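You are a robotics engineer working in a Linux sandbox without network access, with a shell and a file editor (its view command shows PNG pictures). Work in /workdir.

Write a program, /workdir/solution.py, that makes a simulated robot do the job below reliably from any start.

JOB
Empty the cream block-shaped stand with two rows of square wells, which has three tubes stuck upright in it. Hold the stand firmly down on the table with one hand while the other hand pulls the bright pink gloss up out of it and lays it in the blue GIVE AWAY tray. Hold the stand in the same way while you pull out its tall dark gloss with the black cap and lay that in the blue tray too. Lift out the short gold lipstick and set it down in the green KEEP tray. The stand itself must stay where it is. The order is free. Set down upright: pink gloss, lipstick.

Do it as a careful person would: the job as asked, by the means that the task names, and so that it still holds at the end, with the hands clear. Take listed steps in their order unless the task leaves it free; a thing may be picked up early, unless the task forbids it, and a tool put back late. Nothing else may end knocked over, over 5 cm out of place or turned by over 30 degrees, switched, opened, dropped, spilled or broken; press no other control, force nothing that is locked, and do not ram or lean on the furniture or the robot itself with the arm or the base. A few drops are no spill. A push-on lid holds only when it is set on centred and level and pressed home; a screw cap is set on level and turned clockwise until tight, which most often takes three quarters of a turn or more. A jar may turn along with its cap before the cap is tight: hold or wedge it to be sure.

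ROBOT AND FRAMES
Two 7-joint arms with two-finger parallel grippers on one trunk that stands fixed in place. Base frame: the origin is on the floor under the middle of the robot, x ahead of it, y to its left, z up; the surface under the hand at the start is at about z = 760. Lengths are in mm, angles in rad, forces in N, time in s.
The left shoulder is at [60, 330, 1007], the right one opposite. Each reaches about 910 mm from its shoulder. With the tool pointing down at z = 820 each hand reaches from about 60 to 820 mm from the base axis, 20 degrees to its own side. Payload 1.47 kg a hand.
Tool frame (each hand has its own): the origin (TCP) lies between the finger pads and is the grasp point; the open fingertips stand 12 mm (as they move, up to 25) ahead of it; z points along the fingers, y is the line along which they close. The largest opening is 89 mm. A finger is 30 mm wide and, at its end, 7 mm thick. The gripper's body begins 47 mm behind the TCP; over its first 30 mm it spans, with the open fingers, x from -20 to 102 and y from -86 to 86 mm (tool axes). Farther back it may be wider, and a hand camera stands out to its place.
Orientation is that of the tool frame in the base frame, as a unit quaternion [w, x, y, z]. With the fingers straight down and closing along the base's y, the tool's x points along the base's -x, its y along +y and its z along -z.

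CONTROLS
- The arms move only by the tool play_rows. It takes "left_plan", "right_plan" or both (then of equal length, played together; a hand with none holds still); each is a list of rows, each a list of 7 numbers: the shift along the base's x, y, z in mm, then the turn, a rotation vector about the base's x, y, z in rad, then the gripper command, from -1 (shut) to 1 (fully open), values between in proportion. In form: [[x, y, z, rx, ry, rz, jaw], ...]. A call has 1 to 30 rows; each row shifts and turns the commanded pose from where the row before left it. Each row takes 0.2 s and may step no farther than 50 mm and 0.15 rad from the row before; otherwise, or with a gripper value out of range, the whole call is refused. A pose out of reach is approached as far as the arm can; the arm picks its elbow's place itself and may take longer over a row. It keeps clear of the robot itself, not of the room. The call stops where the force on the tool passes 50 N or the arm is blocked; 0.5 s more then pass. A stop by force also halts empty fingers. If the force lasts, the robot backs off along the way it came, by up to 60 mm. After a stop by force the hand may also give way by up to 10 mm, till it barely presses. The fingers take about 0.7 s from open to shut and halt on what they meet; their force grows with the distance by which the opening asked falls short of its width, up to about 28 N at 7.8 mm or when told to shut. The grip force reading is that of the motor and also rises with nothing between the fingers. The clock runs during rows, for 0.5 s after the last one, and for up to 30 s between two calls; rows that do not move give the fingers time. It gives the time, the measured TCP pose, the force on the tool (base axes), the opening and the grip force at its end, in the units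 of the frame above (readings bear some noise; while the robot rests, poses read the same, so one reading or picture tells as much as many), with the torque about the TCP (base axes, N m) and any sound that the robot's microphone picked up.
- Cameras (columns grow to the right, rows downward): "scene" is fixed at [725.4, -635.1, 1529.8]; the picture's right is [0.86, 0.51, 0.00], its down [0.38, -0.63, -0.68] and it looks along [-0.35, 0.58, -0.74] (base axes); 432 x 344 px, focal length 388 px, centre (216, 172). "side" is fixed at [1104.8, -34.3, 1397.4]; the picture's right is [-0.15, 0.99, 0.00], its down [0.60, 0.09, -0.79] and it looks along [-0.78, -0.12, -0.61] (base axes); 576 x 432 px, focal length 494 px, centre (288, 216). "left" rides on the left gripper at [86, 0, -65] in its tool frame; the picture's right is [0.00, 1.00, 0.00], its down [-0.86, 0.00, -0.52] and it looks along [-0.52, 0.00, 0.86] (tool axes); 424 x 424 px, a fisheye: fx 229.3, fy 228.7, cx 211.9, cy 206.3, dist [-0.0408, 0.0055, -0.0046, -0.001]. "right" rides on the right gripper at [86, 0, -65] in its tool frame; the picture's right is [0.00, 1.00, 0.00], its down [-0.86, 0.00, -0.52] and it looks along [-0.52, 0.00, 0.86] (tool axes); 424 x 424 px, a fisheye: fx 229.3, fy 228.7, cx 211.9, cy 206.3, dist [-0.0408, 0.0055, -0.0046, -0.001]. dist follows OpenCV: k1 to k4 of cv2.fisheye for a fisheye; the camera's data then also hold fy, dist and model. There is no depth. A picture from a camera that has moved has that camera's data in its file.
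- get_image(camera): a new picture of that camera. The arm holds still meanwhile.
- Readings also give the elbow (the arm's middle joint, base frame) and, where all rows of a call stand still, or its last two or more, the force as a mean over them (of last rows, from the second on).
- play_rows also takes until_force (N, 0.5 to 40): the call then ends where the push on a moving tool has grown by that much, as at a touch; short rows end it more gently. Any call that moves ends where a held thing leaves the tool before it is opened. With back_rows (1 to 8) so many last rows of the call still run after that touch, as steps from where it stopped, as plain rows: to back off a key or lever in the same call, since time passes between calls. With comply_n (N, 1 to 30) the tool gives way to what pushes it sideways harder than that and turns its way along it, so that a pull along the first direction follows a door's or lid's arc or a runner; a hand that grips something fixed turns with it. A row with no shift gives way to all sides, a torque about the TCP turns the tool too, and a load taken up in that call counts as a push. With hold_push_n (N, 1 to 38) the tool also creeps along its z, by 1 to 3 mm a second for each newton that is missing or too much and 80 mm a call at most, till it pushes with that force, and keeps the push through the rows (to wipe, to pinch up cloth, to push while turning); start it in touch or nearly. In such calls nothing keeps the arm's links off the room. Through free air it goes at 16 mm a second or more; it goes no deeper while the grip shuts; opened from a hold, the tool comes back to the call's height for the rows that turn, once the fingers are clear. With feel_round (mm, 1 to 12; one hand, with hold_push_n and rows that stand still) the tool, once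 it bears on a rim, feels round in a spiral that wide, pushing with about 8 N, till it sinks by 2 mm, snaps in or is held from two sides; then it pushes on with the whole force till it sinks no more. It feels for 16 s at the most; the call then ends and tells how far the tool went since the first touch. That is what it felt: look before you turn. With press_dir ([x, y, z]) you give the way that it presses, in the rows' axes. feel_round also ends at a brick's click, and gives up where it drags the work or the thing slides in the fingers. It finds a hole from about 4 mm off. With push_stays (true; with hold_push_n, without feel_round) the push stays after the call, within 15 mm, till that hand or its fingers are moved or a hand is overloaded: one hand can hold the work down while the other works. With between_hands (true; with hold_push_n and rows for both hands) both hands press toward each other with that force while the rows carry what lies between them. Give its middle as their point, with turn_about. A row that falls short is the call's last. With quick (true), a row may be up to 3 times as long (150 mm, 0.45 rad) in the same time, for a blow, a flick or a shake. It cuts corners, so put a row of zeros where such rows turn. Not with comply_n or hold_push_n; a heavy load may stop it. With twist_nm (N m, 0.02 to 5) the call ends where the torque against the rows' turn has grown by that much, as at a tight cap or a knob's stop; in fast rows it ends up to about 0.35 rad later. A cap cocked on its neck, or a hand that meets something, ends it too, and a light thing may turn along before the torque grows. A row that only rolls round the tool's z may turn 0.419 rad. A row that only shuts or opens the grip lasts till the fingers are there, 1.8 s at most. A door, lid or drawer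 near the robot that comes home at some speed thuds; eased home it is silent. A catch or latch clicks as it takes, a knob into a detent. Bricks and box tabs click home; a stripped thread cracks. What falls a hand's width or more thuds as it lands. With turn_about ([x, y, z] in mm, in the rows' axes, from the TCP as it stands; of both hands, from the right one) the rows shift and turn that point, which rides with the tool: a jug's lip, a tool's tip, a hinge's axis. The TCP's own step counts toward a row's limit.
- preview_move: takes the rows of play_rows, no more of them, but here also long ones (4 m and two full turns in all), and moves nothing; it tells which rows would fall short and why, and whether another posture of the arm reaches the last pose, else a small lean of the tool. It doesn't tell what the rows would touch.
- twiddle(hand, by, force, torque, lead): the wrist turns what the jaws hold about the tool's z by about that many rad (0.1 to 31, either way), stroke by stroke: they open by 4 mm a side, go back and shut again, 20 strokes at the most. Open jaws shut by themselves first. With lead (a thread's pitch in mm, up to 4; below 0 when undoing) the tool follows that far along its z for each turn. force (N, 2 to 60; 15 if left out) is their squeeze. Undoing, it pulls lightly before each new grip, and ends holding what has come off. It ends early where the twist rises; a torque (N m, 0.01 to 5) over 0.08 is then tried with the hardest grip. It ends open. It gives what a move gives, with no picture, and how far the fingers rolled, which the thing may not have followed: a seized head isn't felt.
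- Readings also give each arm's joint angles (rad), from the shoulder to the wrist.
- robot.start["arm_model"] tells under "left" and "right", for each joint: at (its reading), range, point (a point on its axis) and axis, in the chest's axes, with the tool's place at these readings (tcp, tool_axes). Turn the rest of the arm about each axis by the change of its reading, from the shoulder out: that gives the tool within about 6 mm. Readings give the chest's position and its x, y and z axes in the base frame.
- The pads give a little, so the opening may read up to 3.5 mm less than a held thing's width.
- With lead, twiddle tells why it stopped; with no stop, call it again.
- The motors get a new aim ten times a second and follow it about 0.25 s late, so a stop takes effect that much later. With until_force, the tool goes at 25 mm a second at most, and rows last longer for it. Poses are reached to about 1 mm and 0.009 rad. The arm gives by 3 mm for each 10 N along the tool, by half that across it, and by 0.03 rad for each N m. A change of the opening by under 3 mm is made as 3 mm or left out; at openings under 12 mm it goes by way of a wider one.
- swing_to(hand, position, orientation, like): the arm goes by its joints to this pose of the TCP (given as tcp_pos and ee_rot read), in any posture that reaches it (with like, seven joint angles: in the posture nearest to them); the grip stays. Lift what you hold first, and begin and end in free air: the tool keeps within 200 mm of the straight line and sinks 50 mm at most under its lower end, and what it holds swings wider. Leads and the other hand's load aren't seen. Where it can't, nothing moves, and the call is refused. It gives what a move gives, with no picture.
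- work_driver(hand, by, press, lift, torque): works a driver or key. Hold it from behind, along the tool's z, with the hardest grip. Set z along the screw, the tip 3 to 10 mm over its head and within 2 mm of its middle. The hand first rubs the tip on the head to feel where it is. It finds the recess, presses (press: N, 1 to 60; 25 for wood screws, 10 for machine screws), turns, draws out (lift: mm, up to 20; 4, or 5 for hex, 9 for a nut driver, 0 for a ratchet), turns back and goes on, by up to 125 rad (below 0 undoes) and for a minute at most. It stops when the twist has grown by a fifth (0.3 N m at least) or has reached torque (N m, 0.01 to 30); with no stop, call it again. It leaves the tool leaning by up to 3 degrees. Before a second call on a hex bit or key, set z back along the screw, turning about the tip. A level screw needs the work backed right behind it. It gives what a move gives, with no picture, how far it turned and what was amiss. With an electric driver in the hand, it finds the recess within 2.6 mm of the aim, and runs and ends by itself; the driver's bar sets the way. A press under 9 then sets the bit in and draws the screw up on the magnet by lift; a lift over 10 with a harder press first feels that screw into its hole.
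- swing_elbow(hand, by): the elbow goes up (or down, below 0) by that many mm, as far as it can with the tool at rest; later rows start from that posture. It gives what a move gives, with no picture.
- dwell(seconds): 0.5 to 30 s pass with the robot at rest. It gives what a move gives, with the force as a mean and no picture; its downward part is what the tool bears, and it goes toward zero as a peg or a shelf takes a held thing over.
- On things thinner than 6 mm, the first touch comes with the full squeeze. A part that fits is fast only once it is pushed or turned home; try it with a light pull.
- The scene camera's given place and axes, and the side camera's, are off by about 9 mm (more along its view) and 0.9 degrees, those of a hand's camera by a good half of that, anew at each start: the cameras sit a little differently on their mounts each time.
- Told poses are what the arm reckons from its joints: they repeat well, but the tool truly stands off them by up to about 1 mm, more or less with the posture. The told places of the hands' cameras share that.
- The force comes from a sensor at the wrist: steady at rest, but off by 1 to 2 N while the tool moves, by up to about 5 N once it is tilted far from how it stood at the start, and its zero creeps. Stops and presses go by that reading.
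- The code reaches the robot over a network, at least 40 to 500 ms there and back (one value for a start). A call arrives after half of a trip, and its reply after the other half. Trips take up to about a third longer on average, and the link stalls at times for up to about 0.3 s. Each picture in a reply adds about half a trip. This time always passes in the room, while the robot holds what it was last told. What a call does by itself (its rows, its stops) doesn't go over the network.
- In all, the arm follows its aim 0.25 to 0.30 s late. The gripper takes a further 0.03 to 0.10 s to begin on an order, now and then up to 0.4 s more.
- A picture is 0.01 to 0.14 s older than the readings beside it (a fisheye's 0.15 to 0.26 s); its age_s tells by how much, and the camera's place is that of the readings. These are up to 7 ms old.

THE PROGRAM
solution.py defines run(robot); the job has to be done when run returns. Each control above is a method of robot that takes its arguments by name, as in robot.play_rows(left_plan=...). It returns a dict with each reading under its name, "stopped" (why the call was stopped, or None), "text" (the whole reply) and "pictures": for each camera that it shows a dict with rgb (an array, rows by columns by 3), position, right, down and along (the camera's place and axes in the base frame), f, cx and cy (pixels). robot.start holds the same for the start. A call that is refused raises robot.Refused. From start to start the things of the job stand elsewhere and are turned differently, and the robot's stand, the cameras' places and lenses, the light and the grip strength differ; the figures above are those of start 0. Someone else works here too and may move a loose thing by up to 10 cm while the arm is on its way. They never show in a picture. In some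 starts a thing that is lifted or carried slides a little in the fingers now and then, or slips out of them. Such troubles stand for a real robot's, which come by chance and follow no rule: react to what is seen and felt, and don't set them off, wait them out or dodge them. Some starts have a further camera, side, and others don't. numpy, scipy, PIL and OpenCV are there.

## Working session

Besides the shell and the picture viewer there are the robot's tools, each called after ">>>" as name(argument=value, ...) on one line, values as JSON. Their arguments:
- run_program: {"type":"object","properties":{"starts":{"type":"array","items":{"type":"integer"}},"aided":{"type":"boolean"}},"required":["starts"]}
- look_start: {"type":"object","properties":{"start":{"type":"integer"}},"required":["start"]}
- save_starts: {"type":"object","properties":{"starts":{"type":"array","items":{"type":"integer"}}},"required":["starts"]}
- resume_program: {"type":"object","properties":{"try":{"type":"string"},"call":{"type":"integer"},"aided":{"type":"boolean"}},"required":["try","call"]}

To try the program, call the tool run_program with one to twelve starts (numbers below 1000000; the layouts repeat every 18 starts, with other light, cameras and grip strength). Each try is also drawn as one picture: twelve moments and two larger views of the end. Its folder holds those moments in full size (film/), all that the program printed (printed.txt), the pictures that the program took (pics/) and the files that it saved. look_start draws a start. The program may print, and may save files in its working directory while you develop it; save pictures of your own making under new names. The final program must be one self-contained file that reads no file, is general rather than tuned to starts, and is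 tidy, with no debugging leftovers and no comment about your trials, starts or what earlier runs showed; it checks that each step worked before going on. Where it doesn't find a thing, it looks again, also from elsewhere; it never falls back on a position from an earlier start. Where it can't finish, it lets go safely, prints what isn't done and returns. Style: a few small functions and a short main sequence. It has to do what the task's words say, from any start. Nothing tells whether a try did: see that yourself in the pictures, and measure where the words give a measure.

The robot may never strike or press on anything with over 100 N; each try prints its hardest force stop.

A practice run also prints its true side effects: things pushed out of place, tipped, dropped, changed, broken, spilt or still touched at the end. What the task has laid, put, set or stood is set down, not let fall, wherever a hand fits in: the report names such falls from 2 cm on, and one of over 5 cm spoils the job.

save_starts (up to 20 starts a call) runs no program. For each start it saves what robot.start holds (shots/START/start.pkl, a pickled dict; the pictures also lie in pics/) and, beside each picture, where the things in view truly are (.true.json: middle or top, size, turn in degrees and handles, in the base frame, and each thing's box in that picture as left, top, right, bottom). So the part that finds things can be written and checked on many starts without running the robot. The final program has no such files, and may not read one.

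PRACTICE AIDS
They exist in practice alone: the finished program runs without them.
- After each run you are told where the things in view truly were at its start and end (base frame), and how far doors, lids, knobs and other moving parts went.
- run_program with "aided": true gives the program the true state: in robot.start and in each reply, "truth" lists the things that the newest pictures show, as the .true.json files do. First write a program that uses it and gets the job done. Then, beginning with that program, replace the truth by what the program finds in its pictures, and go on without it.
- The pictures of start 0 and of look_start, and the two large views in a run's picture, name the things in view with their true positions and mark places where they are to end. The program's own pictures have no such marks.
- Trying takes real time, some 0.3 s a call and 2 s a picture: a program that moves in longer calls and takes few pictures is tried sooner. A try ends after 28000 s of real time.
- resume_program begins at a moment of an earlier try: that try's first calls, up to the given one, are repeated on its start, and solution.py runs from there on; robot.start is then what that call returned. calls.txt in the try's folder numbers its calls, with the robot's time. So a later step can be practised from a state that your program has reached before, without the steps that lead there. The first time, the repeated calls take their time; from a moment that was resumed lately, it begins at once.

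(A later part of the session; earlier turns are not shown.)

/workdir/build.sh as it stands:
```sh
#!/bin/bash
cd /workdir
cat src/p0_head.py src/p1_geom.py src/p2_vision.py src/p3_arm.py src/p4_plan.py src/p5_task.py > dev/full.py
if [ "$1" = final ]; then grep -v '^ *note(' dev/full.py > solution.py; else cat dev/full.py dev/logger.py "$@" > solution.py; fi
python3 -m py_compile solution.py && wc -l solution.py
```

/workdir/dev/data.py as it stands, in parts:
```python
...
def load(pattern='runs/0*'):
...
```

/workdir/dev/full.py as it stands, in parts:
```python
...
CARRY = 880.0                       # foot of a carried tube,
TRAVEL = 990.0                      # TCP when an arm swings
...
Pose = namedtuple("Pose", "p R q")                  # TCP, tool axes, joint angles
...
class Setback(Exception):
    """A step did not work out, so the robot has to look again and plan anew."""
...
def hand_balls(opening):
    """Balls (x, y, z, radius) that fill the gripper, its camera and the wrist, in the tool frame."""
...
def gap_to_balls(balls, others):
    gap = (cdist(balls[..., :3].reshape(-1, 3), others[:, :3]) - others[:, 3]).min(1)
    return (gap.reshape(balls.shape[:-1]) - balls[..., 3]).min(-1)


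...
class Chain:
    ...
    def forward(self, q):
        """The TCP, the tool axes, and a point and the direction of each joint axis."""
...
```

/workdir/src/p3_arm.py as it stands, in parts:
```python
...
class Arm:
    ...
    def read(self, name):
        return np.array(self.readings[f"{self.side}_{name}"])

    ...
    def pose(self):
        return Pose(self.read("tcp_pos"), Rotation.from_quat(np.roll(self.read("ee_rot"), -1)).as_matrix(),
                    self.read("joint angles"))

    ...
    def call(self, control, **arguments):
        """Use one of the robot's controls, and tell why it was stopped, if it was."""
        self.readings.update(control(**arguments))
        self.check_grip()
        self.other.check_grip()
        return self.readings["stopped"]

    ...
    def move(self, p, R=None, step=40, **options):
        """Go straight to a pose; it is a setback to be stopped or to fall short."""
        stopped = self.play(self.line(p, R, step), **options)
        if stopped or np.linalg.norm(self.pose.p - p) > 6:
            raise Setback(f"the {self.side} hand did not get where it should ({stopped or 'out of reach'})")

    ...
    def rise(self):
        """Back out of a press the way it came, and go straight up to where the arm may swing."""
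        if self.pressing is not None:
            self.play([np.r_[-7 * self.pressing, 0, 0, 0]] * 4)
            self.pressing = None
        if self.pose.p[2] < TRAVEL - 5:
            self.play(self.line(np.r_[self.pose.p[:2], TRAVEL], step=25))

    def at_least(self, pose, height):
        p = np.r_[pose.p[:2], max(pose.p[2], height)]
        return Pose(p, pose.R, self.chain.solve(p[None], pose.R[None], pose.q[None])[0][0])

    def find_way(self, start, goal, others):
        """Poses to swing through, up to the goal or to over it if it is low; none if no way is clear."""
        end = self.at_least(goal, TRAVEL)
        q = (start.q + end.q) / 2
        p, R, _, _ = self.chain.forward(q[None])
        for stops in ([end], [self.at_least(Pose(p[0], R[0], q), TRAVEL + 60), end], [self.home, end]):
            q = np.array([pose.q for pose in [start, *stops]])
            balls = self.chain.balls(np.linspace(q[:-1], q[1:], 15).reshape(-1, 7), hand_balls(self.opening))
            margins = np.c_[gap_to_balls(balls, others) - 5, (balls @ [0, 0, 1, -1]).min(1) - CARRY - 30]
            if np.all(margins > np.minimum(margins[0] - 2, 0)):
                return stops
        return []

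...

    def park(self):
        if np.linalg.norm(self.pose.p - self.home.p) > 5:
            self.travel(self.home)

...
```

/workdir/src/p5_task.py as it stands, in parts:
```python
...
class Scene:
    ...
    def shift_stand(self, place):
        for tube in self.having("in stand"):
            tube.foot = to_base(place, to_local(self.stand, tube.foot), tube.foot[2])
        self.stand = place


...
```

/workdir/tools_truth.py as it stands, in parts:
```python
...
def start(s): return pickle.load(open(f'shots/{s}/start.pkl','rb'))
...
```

```bash
cd /workdir; cat src/p5*; cat dev/logger.py; cat dev/slip.py dev/s2.py
```

```text
# ---------------------------------------------------------------- what lies where

WIDE_VIEW = [(0.0, (-25, 0, 310))]
TRAY_VIEW = [(0.0, (40, 0, 260))]
CLOSE_VIEWS = [(-1.7, (30, 0, 160)), (0.0, (-10, 0, 200)), (1.7, (60, 0, 160))]
SEARCH_TARGETS = list(product((430, 650), (-420, -210, 0, 210, 420)))
WIDE_TARGETS = [(540, -200), (540, 170), (430, -380), (430, 360), (680, -20), (420, 10)]


class Scene:
    """The places of the stand, the trays and the tubes as they were last seen."""

    def __init__(self):
        self.stand, self.trays, self.tubes = None, {}, make_tubes()

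    def having(self, *states):
        return [tube for tube in self.tubes if tube.state in states]

    def blocks(self, but=None, stand=True):
        """What the hands have to keep clear of."""
        blocks = [Block(self.stand, STAND_HALF, 0, STAND_TOP)] if stand else []
        for place, side in product(self.trays.values(), np.array([(1, 0), (-1, 0), (0, 1), (0, -1)])):
            middle = to_base(place, side * np.subtract(TRAY_HALF, 3.5), 0)
            blocks.append(Block((*middle[:2], place[2]), np.where(side, 3.5, TRAY_HALF), 0, TRAY_TOP))
        for tube in self.having("in stand", "astray", "done"):
            if tube is not but:
                x, y, z = tube.length * tube.axis
                place = (*tube.middle()[:2], np.arctan2(y, x))
                top = tube.foot[2] + max(z, 0) + tube.radius * np.hypot(*tube.axis[:2])
                blocks.append(Block(place, (np.hypot(x, y) / 2, 0), tube.radius, top))
        return blocks

    def wells(self):
        return to_base(self.stand, PITCH * np.array(list(product(np.arange(-2.5, 3), (-0.5, 0.5)))), FLOOR)

    def spots(self, tube):
        """Free places for a tube in its tray."""
        spots = to_base(self.trays[tube.tray], [(-42, 0), (42, 0)] if tube.tray == "blue" else [(0, 0)], FLOOR)
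        return [spot for spot in spots if all(np.linalg.norm(spot - t.foot) > 40 for t in self.having("done"))]

    def in_tray(self, tube):
        return within(self.trays[tube.tray], np.subtract(TRAY_HALF, 5), tube.foot)

    def shift_stand(self, place):
        for tube in self.having("in stand"):
            tube.foot = to_base(place, to_local(self.stand, tube.foot), tube.foot[2])
        self.stand = place


def alike(place, old):
    """The same place with its yaw, which is known only up to half a turn, nearest to the old one."""
    return np.r_[place[:2], old[2] + (place[2] - old[2] + np.pi / 2) % np.pi - np.pi / 2]


def nearer(arms, place):
    return arms[int(place[1] > 0)]


def search_wide(arms, pictures, what, find):
    """Find a thing in the overview pictures, and add more of them until it shows well."""
    for x, y in WIDE_TARGETS:
        if (x, y) not in pictures:
            pictures[x, y] = arms[y > 0].look_at(np.array([x, y, TABLE]), WIDE_VIEW, least_lean=0.3)
        if (x, y) == WIDE_TARGETS[0]:
            continue
        found = [find(make_view(view.picture, arms[y > 0].mount, arms[y > 0].white))
                 for (_, y), views in pictures.items() for view in views]
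        score, place = max(found, key=lambda pair: pair[0], default=(0, None))
        note("wide " + what, score, place)
        if score > 0.5:
            return place
    if score > 0.35:
        return place
    raise Setback(f"the {what} is nowhere to be seen")


def measure_tray(arms, scene, colour, rough):
    """Look at a tray from above to learn its place and whether its tubes still stand in it."""
    scene.trays[colour] = rough
    for view in nearer(arms, rough).look_at(np.r_[rough[:2], TABLE], TRAY_VIEW):
        score, scene.trays[colour] = find_tray(view, colour, rough)
        note("tray", colour, score, scene.trays[colour], rough)
        if score < 0.35:
            raise Setback(f"the {colour} tray is not where it was seen")
        for tube in scene.having("done"):
            if tube.tray == colour and not (scene.in_tray(tube) and seen_standing(view, tube)):
                tube.state = "lost"


def measure_stand(arm, rough):
    """Look at the stand from three sides to learn its place and how the hand's camera sits and tints."""
    views = arm.look_at(np.r_[rough[:2], STAND_TOP], CLOSE_VIEWS)
    found = [find_stand(view, rough) for view in views]
    if len(views) < 2:
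        return rough, []
    if min(score for score, _ in found) < 0.3:
        raise Setback("the stand is not where it was seen")
    pictures = [view.picture for view in views]
    stand, mount, agreeing = fit_stand(pictures, [alike(place, rough) for _, place in found],
                                       arm.mount, arm.white, calibrate=not arm.calibrated)
    note("measure", arm.side, stand, mount * [1000, 1000, 1000, 1, 1, 1], agreeing)
    if agreeing < 0.6:
        raise Setback("the pictures of the stand do not agree")
    views = [make_view(picture, mount, 1.0) for picture in pictures]
    rims = np.vstack([sample(view, view.rgb, wall_marks(view, stand)[3]) for view in views])
    arm.mount, arm.white, arm.calibrated = mount, np.percentile(rims, 70, axis=0), True
    return stand, [make_view(picture, arm.mount, arm.white) for picture in pictures]


def find_stray(arms, scene, tube):
    """Search the table for a tube, outward from where it was last, and take a closer look at any find."""
    last = scene.stand[:2] if tube.foot is None else tube.foot[:2]
    for place in sorted([last, *np.array(SEARCH_TARGETS)], key=lambda place: np.linalg.norm(place - last)):
        for reach, share in ((150, 0.8), (50, 1.0)):
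            views = [view for arm in arms for view in arm.look_at(np.r_[place, STAND_TOP], CLOSE_VIEWS)]
            score, foot, axis = search_around(views, scene, tube, place, reach) if views else (0, None, None)
            note("stray", tube.name, place, score, foot, axis)
            if score < share * tube.least_score:
                break
            place = (foot + tube.length / 2 * axis)[:2]
        else:
            tube.foot, tube.axis = foot, axis
            tube.state = "done" if axis[2] == 1 and scene.in_tray(tube) else "astray"
            return


def survey(arms, scene):
    """Find the stand, the trays and every tube that is not in a hand."""
    park_both(arms)
    pictures = {}
    stand, views = search_wide(arms, pictures, "stand", find_stand), []
    for arm in arms[::-1]:
        stand, close = measure_stand(arm, stand)
        views += close
    scene.stand = stand
    for colour in ("blue", "green"):
        rough = search_wide(arms, pictures, f"{colour} tray", partial(find_tray, colour=colour))
        measure_tray(arms, scene, colour, rough)
    for tube in scene.having("in stand", "astray", "lost"):
        score, foot, axis = search_wells(views, scene, tube)
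        note("well", tube.name, score, foot, axis)
        tube.state = "lost"
        if score > tube.least_score * (1.0 if tube.tries else 0.7):
            tube.foot, tube.axis, tube.state = foot, axis, "in stand"
        else:
            find_stray(arms, scene, tube)
    park_both(arms)


# ---------------------------------------------------------------- the steps

def choose_move(arms, scene):
    """The best next move, fallen tubes first. A hold ends before the gloss is down only if it has to."""
    for state, low_route in product(("astray", "in stand"), (True, False)):
        best = NO_PLAN
        for arm, tube in product(arms, scene.having(state)):
            if not low_route or (tube.axis[2] > np.sin(STEEP) and tube.tries < 3):
                best = min(best, plan_move(scene, tube, arm, low_route), key=lambda plan: plan.cost)
            if best.cost < 0.6:
                break
        if np.isfinite(best.cost):
            return best
    raise Setback("no tube can be reached safely")


def recheck_stand(arm, scene):
    """Look whether the stand is still in its place, and take note of a slight shift."""
    place, _, agreeing = fit_stand([arm.look().picture], [scene.stand], arm.mount, arm.white)
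    note("recheck", arm.side, agreeing, place - scene.stand)
    if agreeing < 0.2 or np.any(abs(place - scene.stand) > [6, 6, 0.07]):
        raise Setback("the stand has been moved")
    scene.shift_stand(place)


def hold_stand(arm, hold, scene):
    """Press the shut fingertips down on the stand's inner walls, and leave them pressing."""
    planned = scene.stand
    arm.grip(0)
    arm.travel(hold._replace(p=hold.p + 100 * UP))
    recheck_stand(arm, scene)
    p = to_base(scene.stand, to_local(planned, hold.p), hold.p[2])
    arm.move(p + 9 * UP, hold.R, step=5, until_force=5)
    if not arm.touch_down(p[2] - 7, 4):
        raise Setback("the stand is not under the holding hand")
    arm.press()
    note("hold", arm.read("force"), arm.pose.p - p)


def check_hold(arm):
    if arm.read("force")[2] < 0.6 * HOLD_FORCE:
        raise Setback("the stand is not held down")


def take_tube(plan, scene):
    """Line up on the tube, shut the fingers round it and pull it straight up."""
    arm, tube, grasp = plan.arm, plan.tube, plan.grasp
    planned, arm.load = tube.foot, load_of(tube, grasp)
    tube.tries += 1
    if plan.hold:
        hold_stand(arm.other, plan.hold, scene)
    arm.grip(TUBE_OPENING)
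    arm.travel(grasp._replace(p=grasp.p + LIFT * UP))
    arm.move(grasp.p + 65 * way_out(grasp.R), grasp.R)
    if tube.state == "in stand":
        recheck_stand(arm, scene)
    p = grasp.p + tube.foot - planned
    arm.move(p + 55 * way_out(grasp.R), grasp.R)
    arm.feel_to(p)
    if plan.hold:
        check_hold(arm.other)
    arm.grip(0)
    note("grip", arm.read("gripper_width"), arm.read("force"), arm.other.read("force"))
    if arm.read("gripper_width") < tube.radius:
        tube.misses.append(tube.middle())
    arm.tube, tube.state = tube, "in hand"
    arm.check_grip()
    arm.move(p + LIFT * UP, step=12)


def carry_to_tray(arm, route, scene):
    """Bring the tube to over its tray, by the route if there is one, and give the pose to set it down in."""
    if route:
        for stop in route[:-1]:
            arm.move(stop.p, stop.R, step=25)
        return route[-1]
    arm.other.park()
    for _, down in set_down_options(arm, arm.load, scene.spots(arm.tube), scene.blocks()):
        if arm.find_way(arm.at_least(arm.pose, TRAVEL), down, arm.other.balls()):
            arm.travel(down._replace(p=down.p + LIFT * UP))
            return down
    raise Setback(f"there is no way to the {arm.tube.tray} tray")


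def recheck_tray(arm, scene):
    """Look whether the tray under the hand is still in its place. The hand may hide much of it."""
    colour = arm.tube.tray
    score, place = find_tray(arm.look(), colour, scene.trays[colour])
    shift = abs(alike(place, scene.trays[colour]) - scene.trays[colour])
    note("tray look", colour, score, shift)
    if score > 0.25 and np.any(shift > ([18, 18, 0.25] if score > 0.5 else [35, 35, 0.4])):
        raise Setback(f"the {colour} tray has been moved")


def set_down(arm, down):
    """Lower the tube until it stands, let go, and look whether it stays standing."""
    tube = arm.tube
    arm.move(down.p + 30 * UP, down.R, step=5, until_force=4)
    touched = arm.touch_down(down.p[2] - 10, 3)
    note("set down", touched, arm.pose.p - down.p, arm.other.read("force"))
    if not touched:
        raise Setback(f"the {tube.name} did not meet the floor of the tray")
    tube.foot = np.r_[(arm.pose.p + arm.pose.R @ arm.load[0, :3])[:2], FLOOR]
    arm.tube, tube.axis, tube.state = None, UP, "lost"
    arm.grip(TUBE_OPENING)
    arm.move(down.p + 75 * UP, step=15)
    if not seen_standing(arm.look(), tube):
        raise Setback(f"the {tube.name} is not seen standing in the tray")
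    tube.state = "done"


def deliver(arm, route, scene):
    down = carry_to_tray(arm, route, scene)
    recheck_tray(arm, scene)
    set_down(arm, down)
    park_both((arm, arm.other))


def move_tubes(arms, scene):
    for arm in arms:
        if arm.tube:
            deliver(arm, None, scene)
    while scene.having("in stand", "astray"):
        plan = choose_move(arms, scene)
        note("plan", plan.tube.name, plan.arm.side, plan.cost, bool(plan.route))
        take_tube(plan, scene)
        deliver(plan.arm, plan.route, scene)


def let_go(arms, scene):
    """Set down what a hand still holds, and take both hands away."""
    for arm in arms:
        with suppress(Setback, arm.robot.Refused):
            if arm.tube:
                set_down(arm, carry_to_tray(arm, None, scene))
        with suppress(Setback, arm.robot.Refused):
            park_both(arms)


def run(robot):
    arms, scene = make_arms(robot), Scene()
    for attempt in range(1, ATTEMPTS + 1):
        try:
            survey(arms, scene)
            if not scene.having("in stand", "astray", "in hand"):
                break
            move_tubes(arms, scene)
        except (Setback, robot.Refused) as setback:
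            print(f"Setback: {setback}. Looking again.")
            for arm in arms:
                arm.swerve = 0.35 * np.sin(2 * attempt)
    let_go(arms, scene)
    for tube in scene.tubes:
        print(f"Done: the {tube.name} stands in the {tube.tray} tray." if tube.state == "done" else
              f"Not done: the {tube.name} is {tube.state}.")


# ======== development logger (not part of the final program)
import pickle, time, traceback
np.set_printoptions(precision=2, suppress=True, linewidth=200)
LOG = []
KEYS = {'lipstick stand': 'stand', 'give away tray': 'blue', 'keep tray': 'green', 'berry lip gloss': 'dark', 'berry lip gloss wand': 'darkcap',
        'fuchsia lip gloss': 'pink', 'fuchsia lip gloss wand': 'pinkcap', 'scarlet lipstick': 'gold', 'scarlet lipstick cap': 'goldcap'}
STATE = {'clock': 0, 'n': 0, 'truth': {}}
SHOW = ('plan', 'stray')
def note(*a):
    if a[0] in SHOW: print('[%d %.0fs]' % (STATE['n'], STATE['clock']), *[round(float(x), 2) if isinstance(x, (float, np.floating)) else x for x in a])
    LOG.append(('note', a))
class Spy:
    def __init__(s, robot):
        s._r = robot; s.start = robot.start; s.Refused = robot.Refused; s._see(robot.start)
    def _see(s, r):
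        for t in r.get('truth', []):
            k = KEYS.get(t['name'])
            if k and ('centre' in t or k in ('blue', 'green')):
                c = np.array(t.get('centre') or np.add(t['top'], [0, 0, 10])); old = STATE['truth'].get(k)
                new = (c, t['yaw'], t.get('tilt', 0))
                if old is not None and ((k in ('stand', 'blue', 'green') and np.linalg.norm(c - old[0]) > 2.5) or (abs(new[2] - old[2]) > 3 and 'cap' in k and STATE.get('tilts', 1))):
                    print('   TRUTH change', STATE['n'], k, old, '->', new)
                STATE['truth'][k] = new
    def __getattr__(s, name):
        f = getattr(s._r, name)
        def call(**k):
            STATE['n'] += 1
            try: r = f(**k)
            except s.Refused as e:
                print('   REFUSED', name, e); raise
            STATE['clock'] = r.get('clock', STATE['clock']); s._see(r)
            extra = [l for l in r['text'].split('\n') if any(w in l for w in ('sound', 'reach', 'short', 'heard', 'slid', 'slip'))]
            if extra or (r['stopped'] and 'as much as was asked' not in r['stopped']): print('   CALL', STATE['n'], name, r['stopped'], extra)
            LOG.append((name, k, {a: b for a, b in r.items() if a != 'text'}, dict(STATE['truth'])))
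            return r
        return call
_run = run
def run(robot):
    t0 = time.process_time()
    try: _run(Spy(robot))
    except Exception: print(traceback.format_exc())
    print('cpu %.0f' % (time.process_time() - t0))
    pickle.dump(LOG, open('log.pkl', 'wb'))


# ======== development: let held tubes fall now and then
SHOW = ('plan', 'stray', 'dropped')
SLIP = {'left': 1, 'rate': 1 / 500., 'rng': None, 'width': {}}
_Spy = Spy
class Spy(_Spy):
    def __getattr__(s, name):
        f = _Spy.__getattr__(s, name)
        def call(**k):
            if SLIP['rng'] is None:
                SLIP['rng'] = np.random.default_rng(int(abs(s.start['right_tcp_pos'][0] * 1000 + s.start['left_tcp_pos'][1] * 77)) + SLIP.get('seed', 0))
            side = 'left' if 'left_plan' in k else 'right'
            rows = k.get(side + '_plan')
            if rows and SLIP['left'] and rows[0][6] == -1 and 10 < SLIP['width'].get(side, 0) < 22 and 'until_force' not in k:
                for i, r in enumerate(rows):
                    if SLIP['rng'].random() < SLIP['rate'] * np.linalg.norm(r[:3]) * (3 if r[2] > 8 else 1):
                        SLIP['left'] -= 1
                        nxt = [list(r[:6]) + [-0.4] for r in rows[i:i + 3]]
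                        f(**{side + '_plan': (rows[:i] + nxt)[:30]})
                        r = dict(f(**{side + '_plan': [[0, 0, 0, 0, 0, 0, -1]] * 3}))
                        print('   INJECTED SLIP', STATE['n'], side, r[side + '_tcp_pos'], r[side + '_gripper_width'])
                        r['stopped'] = 'the held thing left the tool'; SLIP['width'][side] = r[side + '_gripper_width']
                        return r
            r = f(**k)
            for side in ('left', 'right'):
                if side + '_gripper_width' in r: SLIP['width'][side] = r[side + '_gripper_width']
            return r
        return call
SLIP['left'] = 2; SLIP['rate'] = 1 / 450.; STATE['tilts'] = 0
SHOW = ('plan',)
_note = note
def note(*a):
    if a[0] == 'stray' or (a[0] == 'well' and STATE['n'] > 50 and a[2] > 0.3):
        k = a[1].split()[0]; T = STATE['truth']; foot, axis = a[-2:]
        if foot is not None and k + 'cap' in T:
            print('[%d] %s %s %.2f tilt %.0f/%.0f err %.0f' % (STATE['n'], a[0], k, a[-3], np.degrees(np.arccos(axis[2])), T[k + 'cap'][2], np.linalg.norm(foot + {'gold': 53, 'dark': 51, 'pink': 48}[k] * axis - T[k + 'cap'][0])))
    _note(*a)
```

```bash
cd /workdir; cat runs/015_start37/printed.txt | cut -c1-260; cat > dev/notes.py <<'E'
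import pickle,sys,glob,numpy as np
np.set_printoptions(precision=2, suppress=True, linewidth=200)
kind=sys.argv[1]
for d in sys.argv[2:]:
    try: L=pickle.load(open(d+'/log.pkl','rb'))
    except Exception as e: continue
    n=0
    for e in L:
        if e[0]!='note': n+=1
        elif e[1][0]==kind: print(d[5:],n,*[round(float(x),2) if isinstance(x,(float,np.floating)) else x for x in e[1][1:]])
E
python3 dev/notes.py "set down" runs/015_start3*; python3 dev/notes.py "check" runs/015_start3* | awk '{print $1,$2,$3,$5}' | paste - - - -; python3 dev/notes.py "tray look" runs/015_start3*
```

```text
[43 74s] plan gold lipstick right 0.05 True
[65 117s] plan dark gloss right 0.36 True
   INJECTED SLIP 83 right [468.3, 49.8, 924.4] 0.0
Setback: the dark gloss is not between the fingers. Looking again.
[128] well dark 0.90 tilt 0/0 err 1
[128] well pink 0.80 tilt 0/0 err 1
[129 236s] plan dark gloss right 0.42 True
   CALL 147 play_rows None ['heard: thud']
   INJECTED SLIP 148 right [535.2, -18.3, 947.1] 0.0
Setback: the dark gloss is not between the fingers. Looking again.
[193] well dark 0.53 tilt 15/90 err 114
[219] stray dark 0.74 tilt 90/90 err 1
[247] stray dark 0.75 tilt 90/90 err 1
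[247] well pink 0.83 tilt 0/0 err 1
[249 449s] plan dark gloss right 0.17 False
   REFUSED swing_to it found no way there; nothing moved
Setback: it found no way there; nothing moved. Looking again.
[300] well pink 0.80 tilt 0/0 err 1
Setback: the dark gloss is not seen standing in the tray. Looking again.
[353] well dark 0.53 tilt 19/90 err 240
[379] stray dark 0.94 tilt 90/90 err 2
[407] stray dark 0.94 tilt 90/90 err 1
[407] well pink 0.79 tilt 0/0 err 1
[409 735s] plan dark gloss right 0.19 False
[429 779s] plan pink gloss right 0.12 True
Done: the gold lipstick stands in the green tray.
Done: the dark gloss stands in the blue tray.
Done: the pink gloss stands in the blue tray.
cpu 145
015_start34 131 True [-0.55  0.84  0.94] [ 0.   0.5 20.1]
015_start34 264 True [ 0.23 -0.34  0.84] [-0.1  0.6 -0.5]
015_start34 292 True [-0.12 -0.16 -0.16] [ 0.   1.3 21.4]
015_start35 168 True [0.2 0.7 0.3] [-0.1 -0.2 -0.7]
015_start35 310 True [ 0.36 -0.7   1.97] [-0.4 -0.6 -0.2]
015_start35 338 True [-0.66 -0.85  1.84] [-0.4 -1.3 20.6]
015_start36 167 True [ 1.2  1.1 -0.3] [ 0.1  0.4 -0.1]
015_start36 196 True [-0.28  0.02 -0.46] [ 1.2  0.5 20.2]
015_start36 227 True [-0.49  0.31  0.94] [-1.2  0.  21.5]
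015_start37 59 True [0.4 0.  0.3] [ 0.3 -0.3 -0.2]
015_start37 306 True [-0.08 -0.62  0.21] [ 1.2 -0.4 -0.4]
015_start37 422 True [ 0.72 -0.12  1.21] [ 1.2 -0.7 -0.4]
015_start37 450 True [-0.43 -0.26 -0.26] [ 0.4 -0.8 20.4]
015_start38 113 True [ 0.74 -0.09  0.14] [-0.6 -0.1  0.1]
015_start38 206 True [-0.06  0.46  2.54] [-0.3  0.  20.5]
015_start38 237 True [0.6  0.38 0.34] [-0.6 -0.9 20.4]
015_start39 113 True [ 0.37  1.1  -0.26] [ 0.4 -0.1 -0.1]
015_start39 206 True [-0.83  0.14  0.24] [ 0.6  0.5 21.3]
015_start39 237 True [-0.06 -0.5  -0.06] [ 0.6  0.9 20.5]
015_start34 135 pink 1.0	015_start34 192 pink 0.86	015_start34 268 gold 0.48	015_start34 296 dark 1.0
015_start34 338 dark 0.96	015_start34 338 pink 0.87	015_start34 341 gold 0.95	015_start35 172 gold 0.82
015_start35 239 gold 0.59	015_start35 314 dark 1.0	015_start35 342 pink 1.0	015_start35 384 dark 1.0
015_start35 384 pink 0.7	015_start35 387 gold 0.65	015_start36 171 gold 0.45	015_start36 200 dark 0.93
015_start36 231 pink 1.0	015_start36 273 dark 1.0	015_start36 273 pink 0.65	015_start36 276 gold 0.97
015_start37 63 gold 0.84	015_start37 128 gold 0.96	015_start37 193 gold 0.95	015_start37 299 gold 0.96
015_start37 310 dark 0.51	015_start37 352 gold 0.91	015_start37 426 dark 0.96	015_start37 454 pink 1.0
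015_start37 496 dark 1.0	015_start37 496 pink 0.66	015_start37 499 gold 0.93	015_start38 117 gold 0.56
015_start38 182 gold 0.99	015_start38 210 dark 1.0	015_start38 241 pink 1.0	015_start38 283 dark 0.91
015_start38 283 pink 0.96	015_start38 286 gold 0.97	015_start39 117 gold 0.88	015_start39 182 gold 0.74
015_start39 210 dark 1.0	015_start39 241 pink 0.99	015_start39 283 dark 1.0	015_start39 283 pink 0.57
015_start39 286 gold 0.63			
015_start34 129 blue 0.68 [6.   0.   0.05]
015_start34 262 green 0.62 [4. 2. 0.]
015_start34 290 blue 0.51 [4. 2. 0.]
015_start35 166 green 0.73 [2. 6. 0.]
015_start35 308 blue 0.26 [12.   26.    0.05]
015_start35 336 blue 0.66 [2. 8. 0.]
015_start36 165 green 0.6 [2.   0.   0.05]
015_start36 194 blue 0.58 [ 0. 14.  0.]
015_start36 225 blue 0.73 [6. 4. 0.]
015_start37 57 green 0.59 [0.   4.   0.05]
015_start37 304 blue 0.2 [20.  12.   0.1]
015_start37 420 blue 0.2 [20.  12.   0.1]
015_start37 448 blue 0.67 [2. 8. 0.]
015_start38 111 green 0.64 [6. 6. 0.]
015_start38 204 blue 0.56 [0.   4.   0.05]
015_start38 235 blue 0.63 [6. 0. 0.]
015_start39 111 green 0.73 [6. 8. 0.]
015_start39 204 blue 0.73 [4. 4. 0.]
015_start39 235 blue 0.69 [2. 0. 0.]
```

```bash
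cd /workdir; cat > dev/trace.py <<'E'
import pickle,sys,numpy as np
np.set_printoptions(precision=2, suppress=True, linewidth=220)
L=pickle.load(open(sys.argv[1]+'/log.pkl','rb')); a,b=int(sys.argv[2]),int(sys.argv[3]); side=sys.argv[4]; key=sys.argv[5]
n=0
for e in L:
    if e[0]!='note': n+=1
    if a<=n<=b:
        if e[0]=='note': print('    note',*[round(float(x),2) if isinstance(x,(float,np.floating)) else x for x in e[1]])
        else:
            r=e[2]; T=e[3]
            print(n,e[0],r.get(side+'_tcp_pos'),r.get(side+'_gripper_width'),r.get(side+'_force'),(r.get('stopped') or '')[:20],T.get(key+'cap'))
E
python3 dev/trace.py runs/015_start37 249 262 right dark;  python3 dev/trace.py runs/015_start37 299 311 right dark; ls runs/015_start37/pics | wc -l; ls runs/015_start37/pics | grep -E '^(25|30|31)'
```

```text
249 swing_to [330.1, -430.0, 1079.5] 0.0 [-0.3, -0.1, 0.1]  (array([531., -45., 768.]), -150.0, 90)
    note plan dark gloss right 0.17 False
250 play_rows [330.1, -430.0, 1079.5] 35.9 [-0.2, 0.4, 0.2]  (array([531., -45., 768.]), -150.0, 90)
251 swing_to [534.7, -51.5, 990.3] 35.9 [-0.4, -0.1, 0.6]  (array([531., -45., 768.]), -150.0, 90)
252 play_rows [534.2, -52.5, 905.3] 35.9 [-0.2, -0.1, 0.8]  (array([531., -45., 768.]), -150.0, 90)
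253 play_rows [534.2, -52.3, 855.8] 35.9 [-0.3, -0.2, 0.6]  (array([531., -45., 768.]), -150.0, 90)
254 play_rows [534.2, -52.3, 845.4] 35.9 [-0.4, 0.0, 0.6]  (array([531., -45., 768.]), -150.0, 90)
255 play_rows [534.6, -52.3, 790.5] 35.9 [-0.1, -0.2, 0.7]  (array([531., -45., 768.]), -150.0, 90)
256 play_rows [534.6, -52.3, 790.6] 14.8 [-0.3, 0.0, 0.9]  (array([531., -45., 767.]), -150.0, 90)
    note grip 14.8 [-0.3  0.   0.9] [ 1.  -0.5 -0.2]
257 play_rows [533.9, -52.3, 906.4] 14.8 [-0.4, 0.1, 0.5]  (array([530., -45., 883.]), -150.0, 90)
258 play_rows [534.4, -52.4, 990.2] 14.8 [-0.2, 0.0, 0.4]  (array([531., -45., 967.]), -150.0, 90)
259 swing_to [329.8, -430.3, 1079.7] 14.8 [-0.2, 0.1, -0.2]  (array([ 329., -430., 1055.]), -87.0, 75)
260 swing_to [473.5, -210.6, 1063.6] 14.8 [0.1, -0.6, 0.2]  (array([ 480., -209., 1039.]), -72.0, 54)
261 dwell [473.5, -210.7, 1063.5] 14.8 [-0.2, -0.5, 0.2]  (array([ 480., -209., 1039.]), -72.0, 54)
262 get_image None None None  (array([ 480., -209., 1039.]), -72.0, 54)
299 get_image None None None  (array([595., -88., 985.]), -63.0, 55)
    note tray green 0.75 [666.   -64.     1.62] [666.   -66.     1.62]
    note check gold lipstick 0.96
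    note well pink gloss 0.8 [434.13 -88.8  764.  ] [0. 0. 1.]
300 swing_to [329.2, -430.0, 1079.6] 14.8 [-0.3, 0.0, -0.5]  (array([ 329., -430., 1053.]), -83.0, 63)
301 swing_to [487.6, -266.1, 989.4] 14.8 [0.2, 0.3, 2.1]  (array([ 475., -243.,  982.]), 45.0, 12)
302 play_rows [486.9, -266.5, 938.8] 14.8 [0.2, 0.5, 2.0]  (array([ 474., -244.,  932.]), 45.0, 12)
303 dwell [486.9, -266.5, 939.0] 14.8 [-0.2, 0.2, 1.9]  (array([ 474., -244.,  932.]), 45.0, 12)
304 get_image None None None  (array([ 474., -244.,  932.]), 45.0, 12)
    note tray look blue 0.2 [20.  12.   0.1]
305 play_rows [487.1, -267.1, 853.2] 14.8 [0.0, 0.3, 2.4]  (array([ 475., -244.,  846.]), 45.0, 12)
306 play_rows [487.4, -267.1, 822.8] 14.8 [-0.2, 0.2, 2.6] stopped in row 23 (r (array([ 475., -244.,  816.]), 45.0, 12)
    note set down True [-0.08 -0.62  0.21] [ 1.2 -0.4 -0.4]
307 play_rows [487.4, -267.2, 822.9] 35.9 [-0.1, 0.3, 2.0]  (array([ 446., -283.,  772.]), 23.0, 90)
308 play_rows [487.4, -266.4, 897.5] 35.9 [0.2, 0.1, 2.2]  (array([ 441., -285.,  772.]), 23.0, 90)
309 dwell [487.5, -266.4, 897.4] 35.9 [0.3, 0.5, 2.1]  (array([ 441., -285.,  772.]), 23.0, 90)
310 get_image None None None  (array([ 441., -285.,  772.]), 23.0, 90)
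    note check dark gloss 0.51
311 play_rows [487.5, -266.6, 989.9] 35.9 [0.0, 0.2, 2.2]  (array([ 441., -285.,  772.]), 23.0, 90)
206
253_left.json
253_left.png
257_left.json
257_left.png
305_right.json
305_right.png
309_left.json
309_left.png
313_left.json
313_left.png
317_left.json
317_left.png
```

```bash
cd /workdir; cat > dev/inhand.py <<'E'
import pickle,sys,numpy as np
from scipy.spatial.transform import Rotation
np.set_printoptions(precision=1, suppress=True, linewidth=220)
V='-v' in sys.argv
for d in [a for a in sys.argv[1:] if a!='-v']:
    try: L=pickle.load(open(d+'/log.pkl','rb'))
    except Exception: continue
    n=0; held={}
    for e in L:
        if e[0]=='note': continue
        n+=1; r=e[2]; T=e[3]
        if 'truth' not in r: continue
        tr={t['name']:t for t in r['truth']}
        for side in ('left','right'):
            if side+'_tcp_pos' not in r: continue
            w=r[side+'_gripper_width']; p=np.array(r[side+'_tcp_pos']); R=Rotation.from_quat(np.roll(r[side+'_ee_rot'],-1)).as_matrix()
            if 10<w<22:
                for a,b in (('berry lip gloss','berry lip gloss wand'),('fuchsia lip gloss','fuchsia lip gloss wand'),('scarlet lipstick','scarlet lipstick cap')):
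                    if a in tr and b in tr and 'centre' in tr[a] and 'centre' in tr[b]:
                        A,B=np.array(tr[a]['centre']),np.array(tr[b]['centre'])
                        if np.linalg.norm(B-p)<50:
                            held.setdefault(side,[]).append((n,a,(A-p)@R,(B-p)@R,tr[b].get('tilt',0)))
            elif side in held:
                h=held.pop(side)
                dA=np.array([x[2] for x in h]); dB=np.array([x[3] for x in h])
                m=max(np.abs(dA-dA[0]).max(),np.abs(dB-dB[0]).max())
                if m>2.5 or V: print(d,side,h[0][1],h[0][0],h[-1][0],'moved',round(m,1),dA[-1]-dA[0],dB[-1]-dB[0],'last tilt',h[-1][4])
                if V and m>2.5:
                    for x in h: print('    ',x)
E
python3 dev/inhand.py runs/0*; python3 dev/inhand.py -v runs/015_start37 | head -80
```

```text
runs/015_start37 right berry lip gloss 52 59 moved 28.2 [-27.6  -0.2  17.3] [-27.4  -0.3  -1.7] last tilt 0
     (52, 'berry lip gloss', array([27.8, -0.8, 36. ]), array([27.7, -0.8, 17. ]), 0)
     (52, 'scarlet lipstick', array([-0. , -0.5, 53.1]), array([-0.2, -0.5, 15.1]), 0)
     (53, 'scarlet lipstick', array([ 0.2, -1.1, 53.2]), array([ 0.1, -1.1, 15.2]), 0)
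     (54, 'scarlet lipstick', array([ 0.2, -0.6, 53. ]), array([ 0.3, -0.4, 15. ]), 0)
     (55, 'scarlet lipstick', array([ 0.5, -1.2, 52.7]), array([-0.5, -1.1, 14.7]), 0)
     (56, 'scarlet lipstick', array([ 0.5, -1.1, 52.8]), array([-0.5, -1. , 14.8]), 0)
     (58, 'scarlet lipstick', array([ 0.7, -0.5, 53.4]), array([ 0.6, -0.7, 15.4]), 1)
     (59, 'scarlet lipstick', array([ 0.2, -1. , 53.3]), array([ 0.3, -1.1, 15.3]), 0)
runs/015_start37 right berry lip gloss 81 81 moved 0.0 [0. 0. 0.] [0. 0. 0.] last tilt 0
runs/015_start37 right berry lip gloss 145 146 moved 0.9 [-0.7 -0.4 -0.9] [-0.5 -0.4  0. ] last tilt 0
runs/015_start37 right berry lip gloss 256 306 moved 7.3 [2.4 1.2 6.7] [1.8 1.3 2.2] last tilt 12
     (256, 'berry lip gloss', array([-19.6,  -0.7,  28.8]), array([-1.6, -0.5, 24.9]), 90)
     (257, 'berry lip gloss', array([-20.4,  -0.9,  29.8]), array([-1.8, -0.2, 24.8]), 90)
     (258, 'berry lip gloss', array([-19.9,  -0. ,  29.5]), array([-1.7, -0.7, 24.5]), 90)
     (259, 'berry lip gloss', array([-18.8,  -0.3,  28.7]), array([-0.8, -0.3, 24.7]), 75)
     (260, 'berry lip gloss', array([-18.7,  -0.1,  31.5]), array([-0.8, -0.6, 25.5]), 54)
     (261, 'berry lip gloss', array([-18.7,  -0.2,  31.4]), array([-0.8, -0.7, 25.4]), 54)
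     (263, 'berry lip gloss', array([-18.1,  -0. ,  31.1]), array([-1.1, -0. , 25.1]), 71)
     (264, 'berry lip gloss', array([-18.9,  -0.4,  31.8]), array([-0.8, -0.4, 24.8]), 71)
     (265, 'berry lip gloss', array([-18.2,  -0. ,  31.8]), array([-1.1, -0. , 24.8]), 71)
     (267, 'berry lip gloss', array([-18.1,  -0.1,  31.8]), array([-1. , -0.1, 24.8]), 71)
     (268, 'berry lip gloss', array([-18.1,  -0. ,  31.8]), array([-1. , -0. , 24.8]), 71)
     (269, 'berry lip gloss', array([-18.1,  -0. ,  31.8]), array([-1. , -0. , 24.8]), 71)
     (271, 'berry lip gloss', array([-18.1,  -0. ,  31.8]), array([-1. , -0. , 24.8]), 71)
     (272, 'berry lip gloss', array([-18.1,  -0.1,  31.8]), array([-1. , -0.1, 24.8]), 71)
     (273, 'berry lip gloss', array([-18.1,  -0.1,  31.8]), array([-1. , -0.1, 24.8]), 71)
     (275, 'berry lip gloss', array([-18.1,  -0. ,  31.8]), array([-1. , -0. , 24.8]), 71)
     (276, 'berry lip gloss', array([-18.1,  -0. ,  31.8]), array([-1. , -0. , 24.8]), 71)
     (277, 'berry lip gloss', array([-18.1,  -0.1,  31.8]), array([-1. , -0.1, 24.8]), 71)
     (279, 'berry lip gloss', array([-18.1,  -0. ,  31.8]), array([-1. , -0. , 24.8]), 71)
     (280, 'berry lip gloss', array([-18.1,  -0. ,  31.8]), array([-1. , -0. , 24.8]), 71)
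     (281, 'berry lip gloss', array([-18.2,   0.1,  34. ]), array([-1.2, -0.2, 26. ]), 65)
     (282, 'berry lip gloss', array([-18.4,  -0.8,  33.7]), array([-1. ,  0.1, 26.6]), 66)
     (283, 'berry lip gloss', array([-18.4,  -0.7,  33.9]), array([-1. ,  0.3, 25.8]), 66)
     (285, 'berry lip gloss', array([-18.2,  -0.6,  34.4]), array([-0.8,  0.4, 26.3]), 66)
     (286, 'berry lip gloss', array([-17.2,  -0.9,  33.8]), array([-0.5, -0.5, 26.8]), 65)
     (287, 'berry lip gloss', array([-17.2,  -1.1,  33.9]), array([-0.5, -0.7, 25.9]), 65)
     (289, 'berry lip gloss', array([-17.1,   0.3,  34. ]), array([-0.1,  0.7, 26. ]), 65)
     (290, 'berry lip gloss', array([-17.4,   0.3,  34.7]), array([-0.4,  0.8, 26.7]), 65)
     (291, 'berry lip gloss', array([-17.4,   0.2,  34.1]), array([-0.4,  0.7, 26.1]), 65)
     (293, 'berry lip gloss', array([-17.,   1.,  34.]), array([ 0.7,  0.7, 26. ]), 65)
     (294, 'berry lip gloss', array([-17.2,  -0.9,  35.6]), array([-0.1, -0.8, 26.6]), 63)
     (295, 'berry lip gloss', array([-16.4,  -0.7,  35.6]), array([-0.3, -0.6, 26.6]), 63)
     (297, 'berry lip gloss', array([-16.4,  -0.2,  34.7]), array([-0.2, -0.6, 27.1]), 54)
     (298, 'berry lip gloss', array([-16.1,  -0.4,  35.3]), array([ 0.3, -0.9, 26.6]), 55)
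     (300, 'berry lip gloss', array([-17.3,   0. ,  35.6]), array([-0.3,  0. , 26.6]), 63)
     (301, 'berry lip gloss', array([-16.8,   0.5,  35.5]), array([-0.3,  0.7, 27.3]), 12)
     (302, 'berry lip gloss', array([-17. ,   0.4,  36.1]), array([ 0.2,  0.1, 26.8]), 12)
     (303, 'berry lip gloss', array([-16.2,   0.4,  35.9]), array([ 0. ,  0.1, 26.9]), 12)
     (305, 'berry lip gloss', array([-16.6,   0.7,  35.2]), array([-0.2,  1.1, 27. ]), 12)
     (306, 'berry lip gloss', array([-17.2,   0.5,  35.5]), array([ 0.2,  0.8, 27.1]), 12)
runs/015_start37 right berry lip gloss 414 422 moved 1.4 [0.5 1.4 1.2] [0.1 0.9 1.3] last tilt 0
runs/015_start37 right fuchsia lip gloss 443 450 moved 1.3 [ 0.9 -0.6 -0.4] [ 0.2 -1.3 -0.2] last tilt 0Traceback (most recent call last):
  File "/workdir/dev/inhand.py", line 10, in <module>
    if e[0]=='note': continue
       ~^^^
KeyError: 0
```

```bash
cd /workdir; sed -i "s/    n=0; held={}/    if not L or isinstance(L[0],dict): continue\n    n=0; held={}/" dev/inhand.py; sed -i "s/if np.linalg.norm(B-p)<50:/if np.linalg.norm(B-p)<50 and abs(((B-p)@R)[1])<4 and np.linalg.norm((B-p)@R-[0,0,10])<24:/" dev/inhand.py; python3 dev/inhand.py runs/0* 2>&1 | cut -c1-170 | tail -40; python3 dev/inhand.py -v runs/0* 2>&1 | grep -c moved
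```

```text
runs/010_start18 right fuchsia lip gloss 111 119 moved 3.3 [ 1.6 -0.2  2.8] [ 0.8 -0.4  3. ] last tilt 1
runs/015_start37 right berry lip gloss 256 306 moved 7.3 [2.4 1.2 6.7] [1.8 1.3 2.2] last tilt 12
runs/015_start38 right berry lip gloss 199 206 moved 2.9 [-1.6 -0.8  2.4] [-1.4 -0.8  2.5] last tilt 0
147
```

```bash
cd /workdir; python3 - <<'E'
s=open('src/p3_arm.py').read()
old=s[s.index('    def find_way(self'):s.index('    def park(self):')]
new='''    def find_way(self, start, goal, others, skip=0):
        """Poses to swing through, up to the goal or to over it if it is low; none if no way is clear."""
        end = self.at_least(goal, TRAVEL)
        q = (start.q + end.q) / 2
        p, R, _, _ = self.chain.forward(q[None])
        halfway = self.at_least(Pose(p[0], R[0], q), TRAVEL + 60)
        for stops in ([end], [halfway, end], [self.home, end])[skip:]:
            q = np.array([pose.q for pose in [start, *stops]])
            balls = self.chain.balls(np.linspace(q[:-1], q[1:], 15).reshape(-1, 7), hand_balls(self.opening))
            margins = np.c_[gap_to_balls(balls, others) - 5, (balls @ [0, 0, 1, -1]).min(1) - CARRY - 30]
            if np.all(margins > np.minimum(margins[0] - 2, 0)):
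                return stops
        return []

    def swing(self, pose):
        """Go to a pose by the joints, and tell whether the robot agreed to."""
        quaternion = np.roll(Rotation.from_matrix(pose.R).as_quat(), 1)
        try:
            stopped = self.call(self.robot.swing_to, hand=self.side, position=pose.p.tolist(),
                                orientation=quaternion.tolist(), like=pose.q.tolist())
        except self.robot.Refused:
            return False
        if stopped:
            raise Setback(f"the {self.side} arm was stopped on its way ({stopped})")
        return True

    def travel(self, goal):
        """Go to a pose from anywhere."""
        self.rise()
        for skip in (0, 1, 1, 2):
            stops = self.find_way(self.pose, goal, self.other.balls(), skip)
            if stops and all(self.swing(stop) for stop in stops):
                break
        else:
            raise Setback(f"the {self.side} arm found no clear way")
        if goal.p[2] < TRAVEL:
            self.move(goal.p, goal.R)

'''
s=s.replace(old,new)
open('src/p3_arm.py','w').write(s)
E
cat > dev/moved.py <<'E'


# ======== development: act as if things had been moved after the survey (the belief is shifted)
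SHOW = ('plan', 'recheck', 'tray look', 'stray')
_survey = survey
MOVES = {'n': 0}
def survey(arms, scene):
    _survey(arms, scene)
    rng = np.random.default_rng(int(abs(arms[0].robot.start['right_tcp_pos'][0] * 1000)) + MOVES['n'])
    MOVES['n'] += 1
    def shifted(place):
        a, d = rng.uniform(0, 6.28), rng.choice([12, 28, 56, 80, 100])
        return place + [d * np.cos(a), d * np.sin(a), rng.uniform(-0.2, 0.2) * rng.integers(2)]
    if MOVES['n'] == 1:
        old = scene.stand; scene.shift_stand(shifted(old)); print('BELIEF stand', scene.stand - old)
    elif MOVES['n'] <= 3:
        c = 'blue' if scene.tubes[0].state == 'done' or MOVES['n'] == 3 else 'green'
        old = scene.trays[c]; scene.trays[c] = shifted(old); print('BELIEF', c, scene.trays[c] - old)
E
./build.sh dev/moved.py
```

```text
1156 solution.py
```

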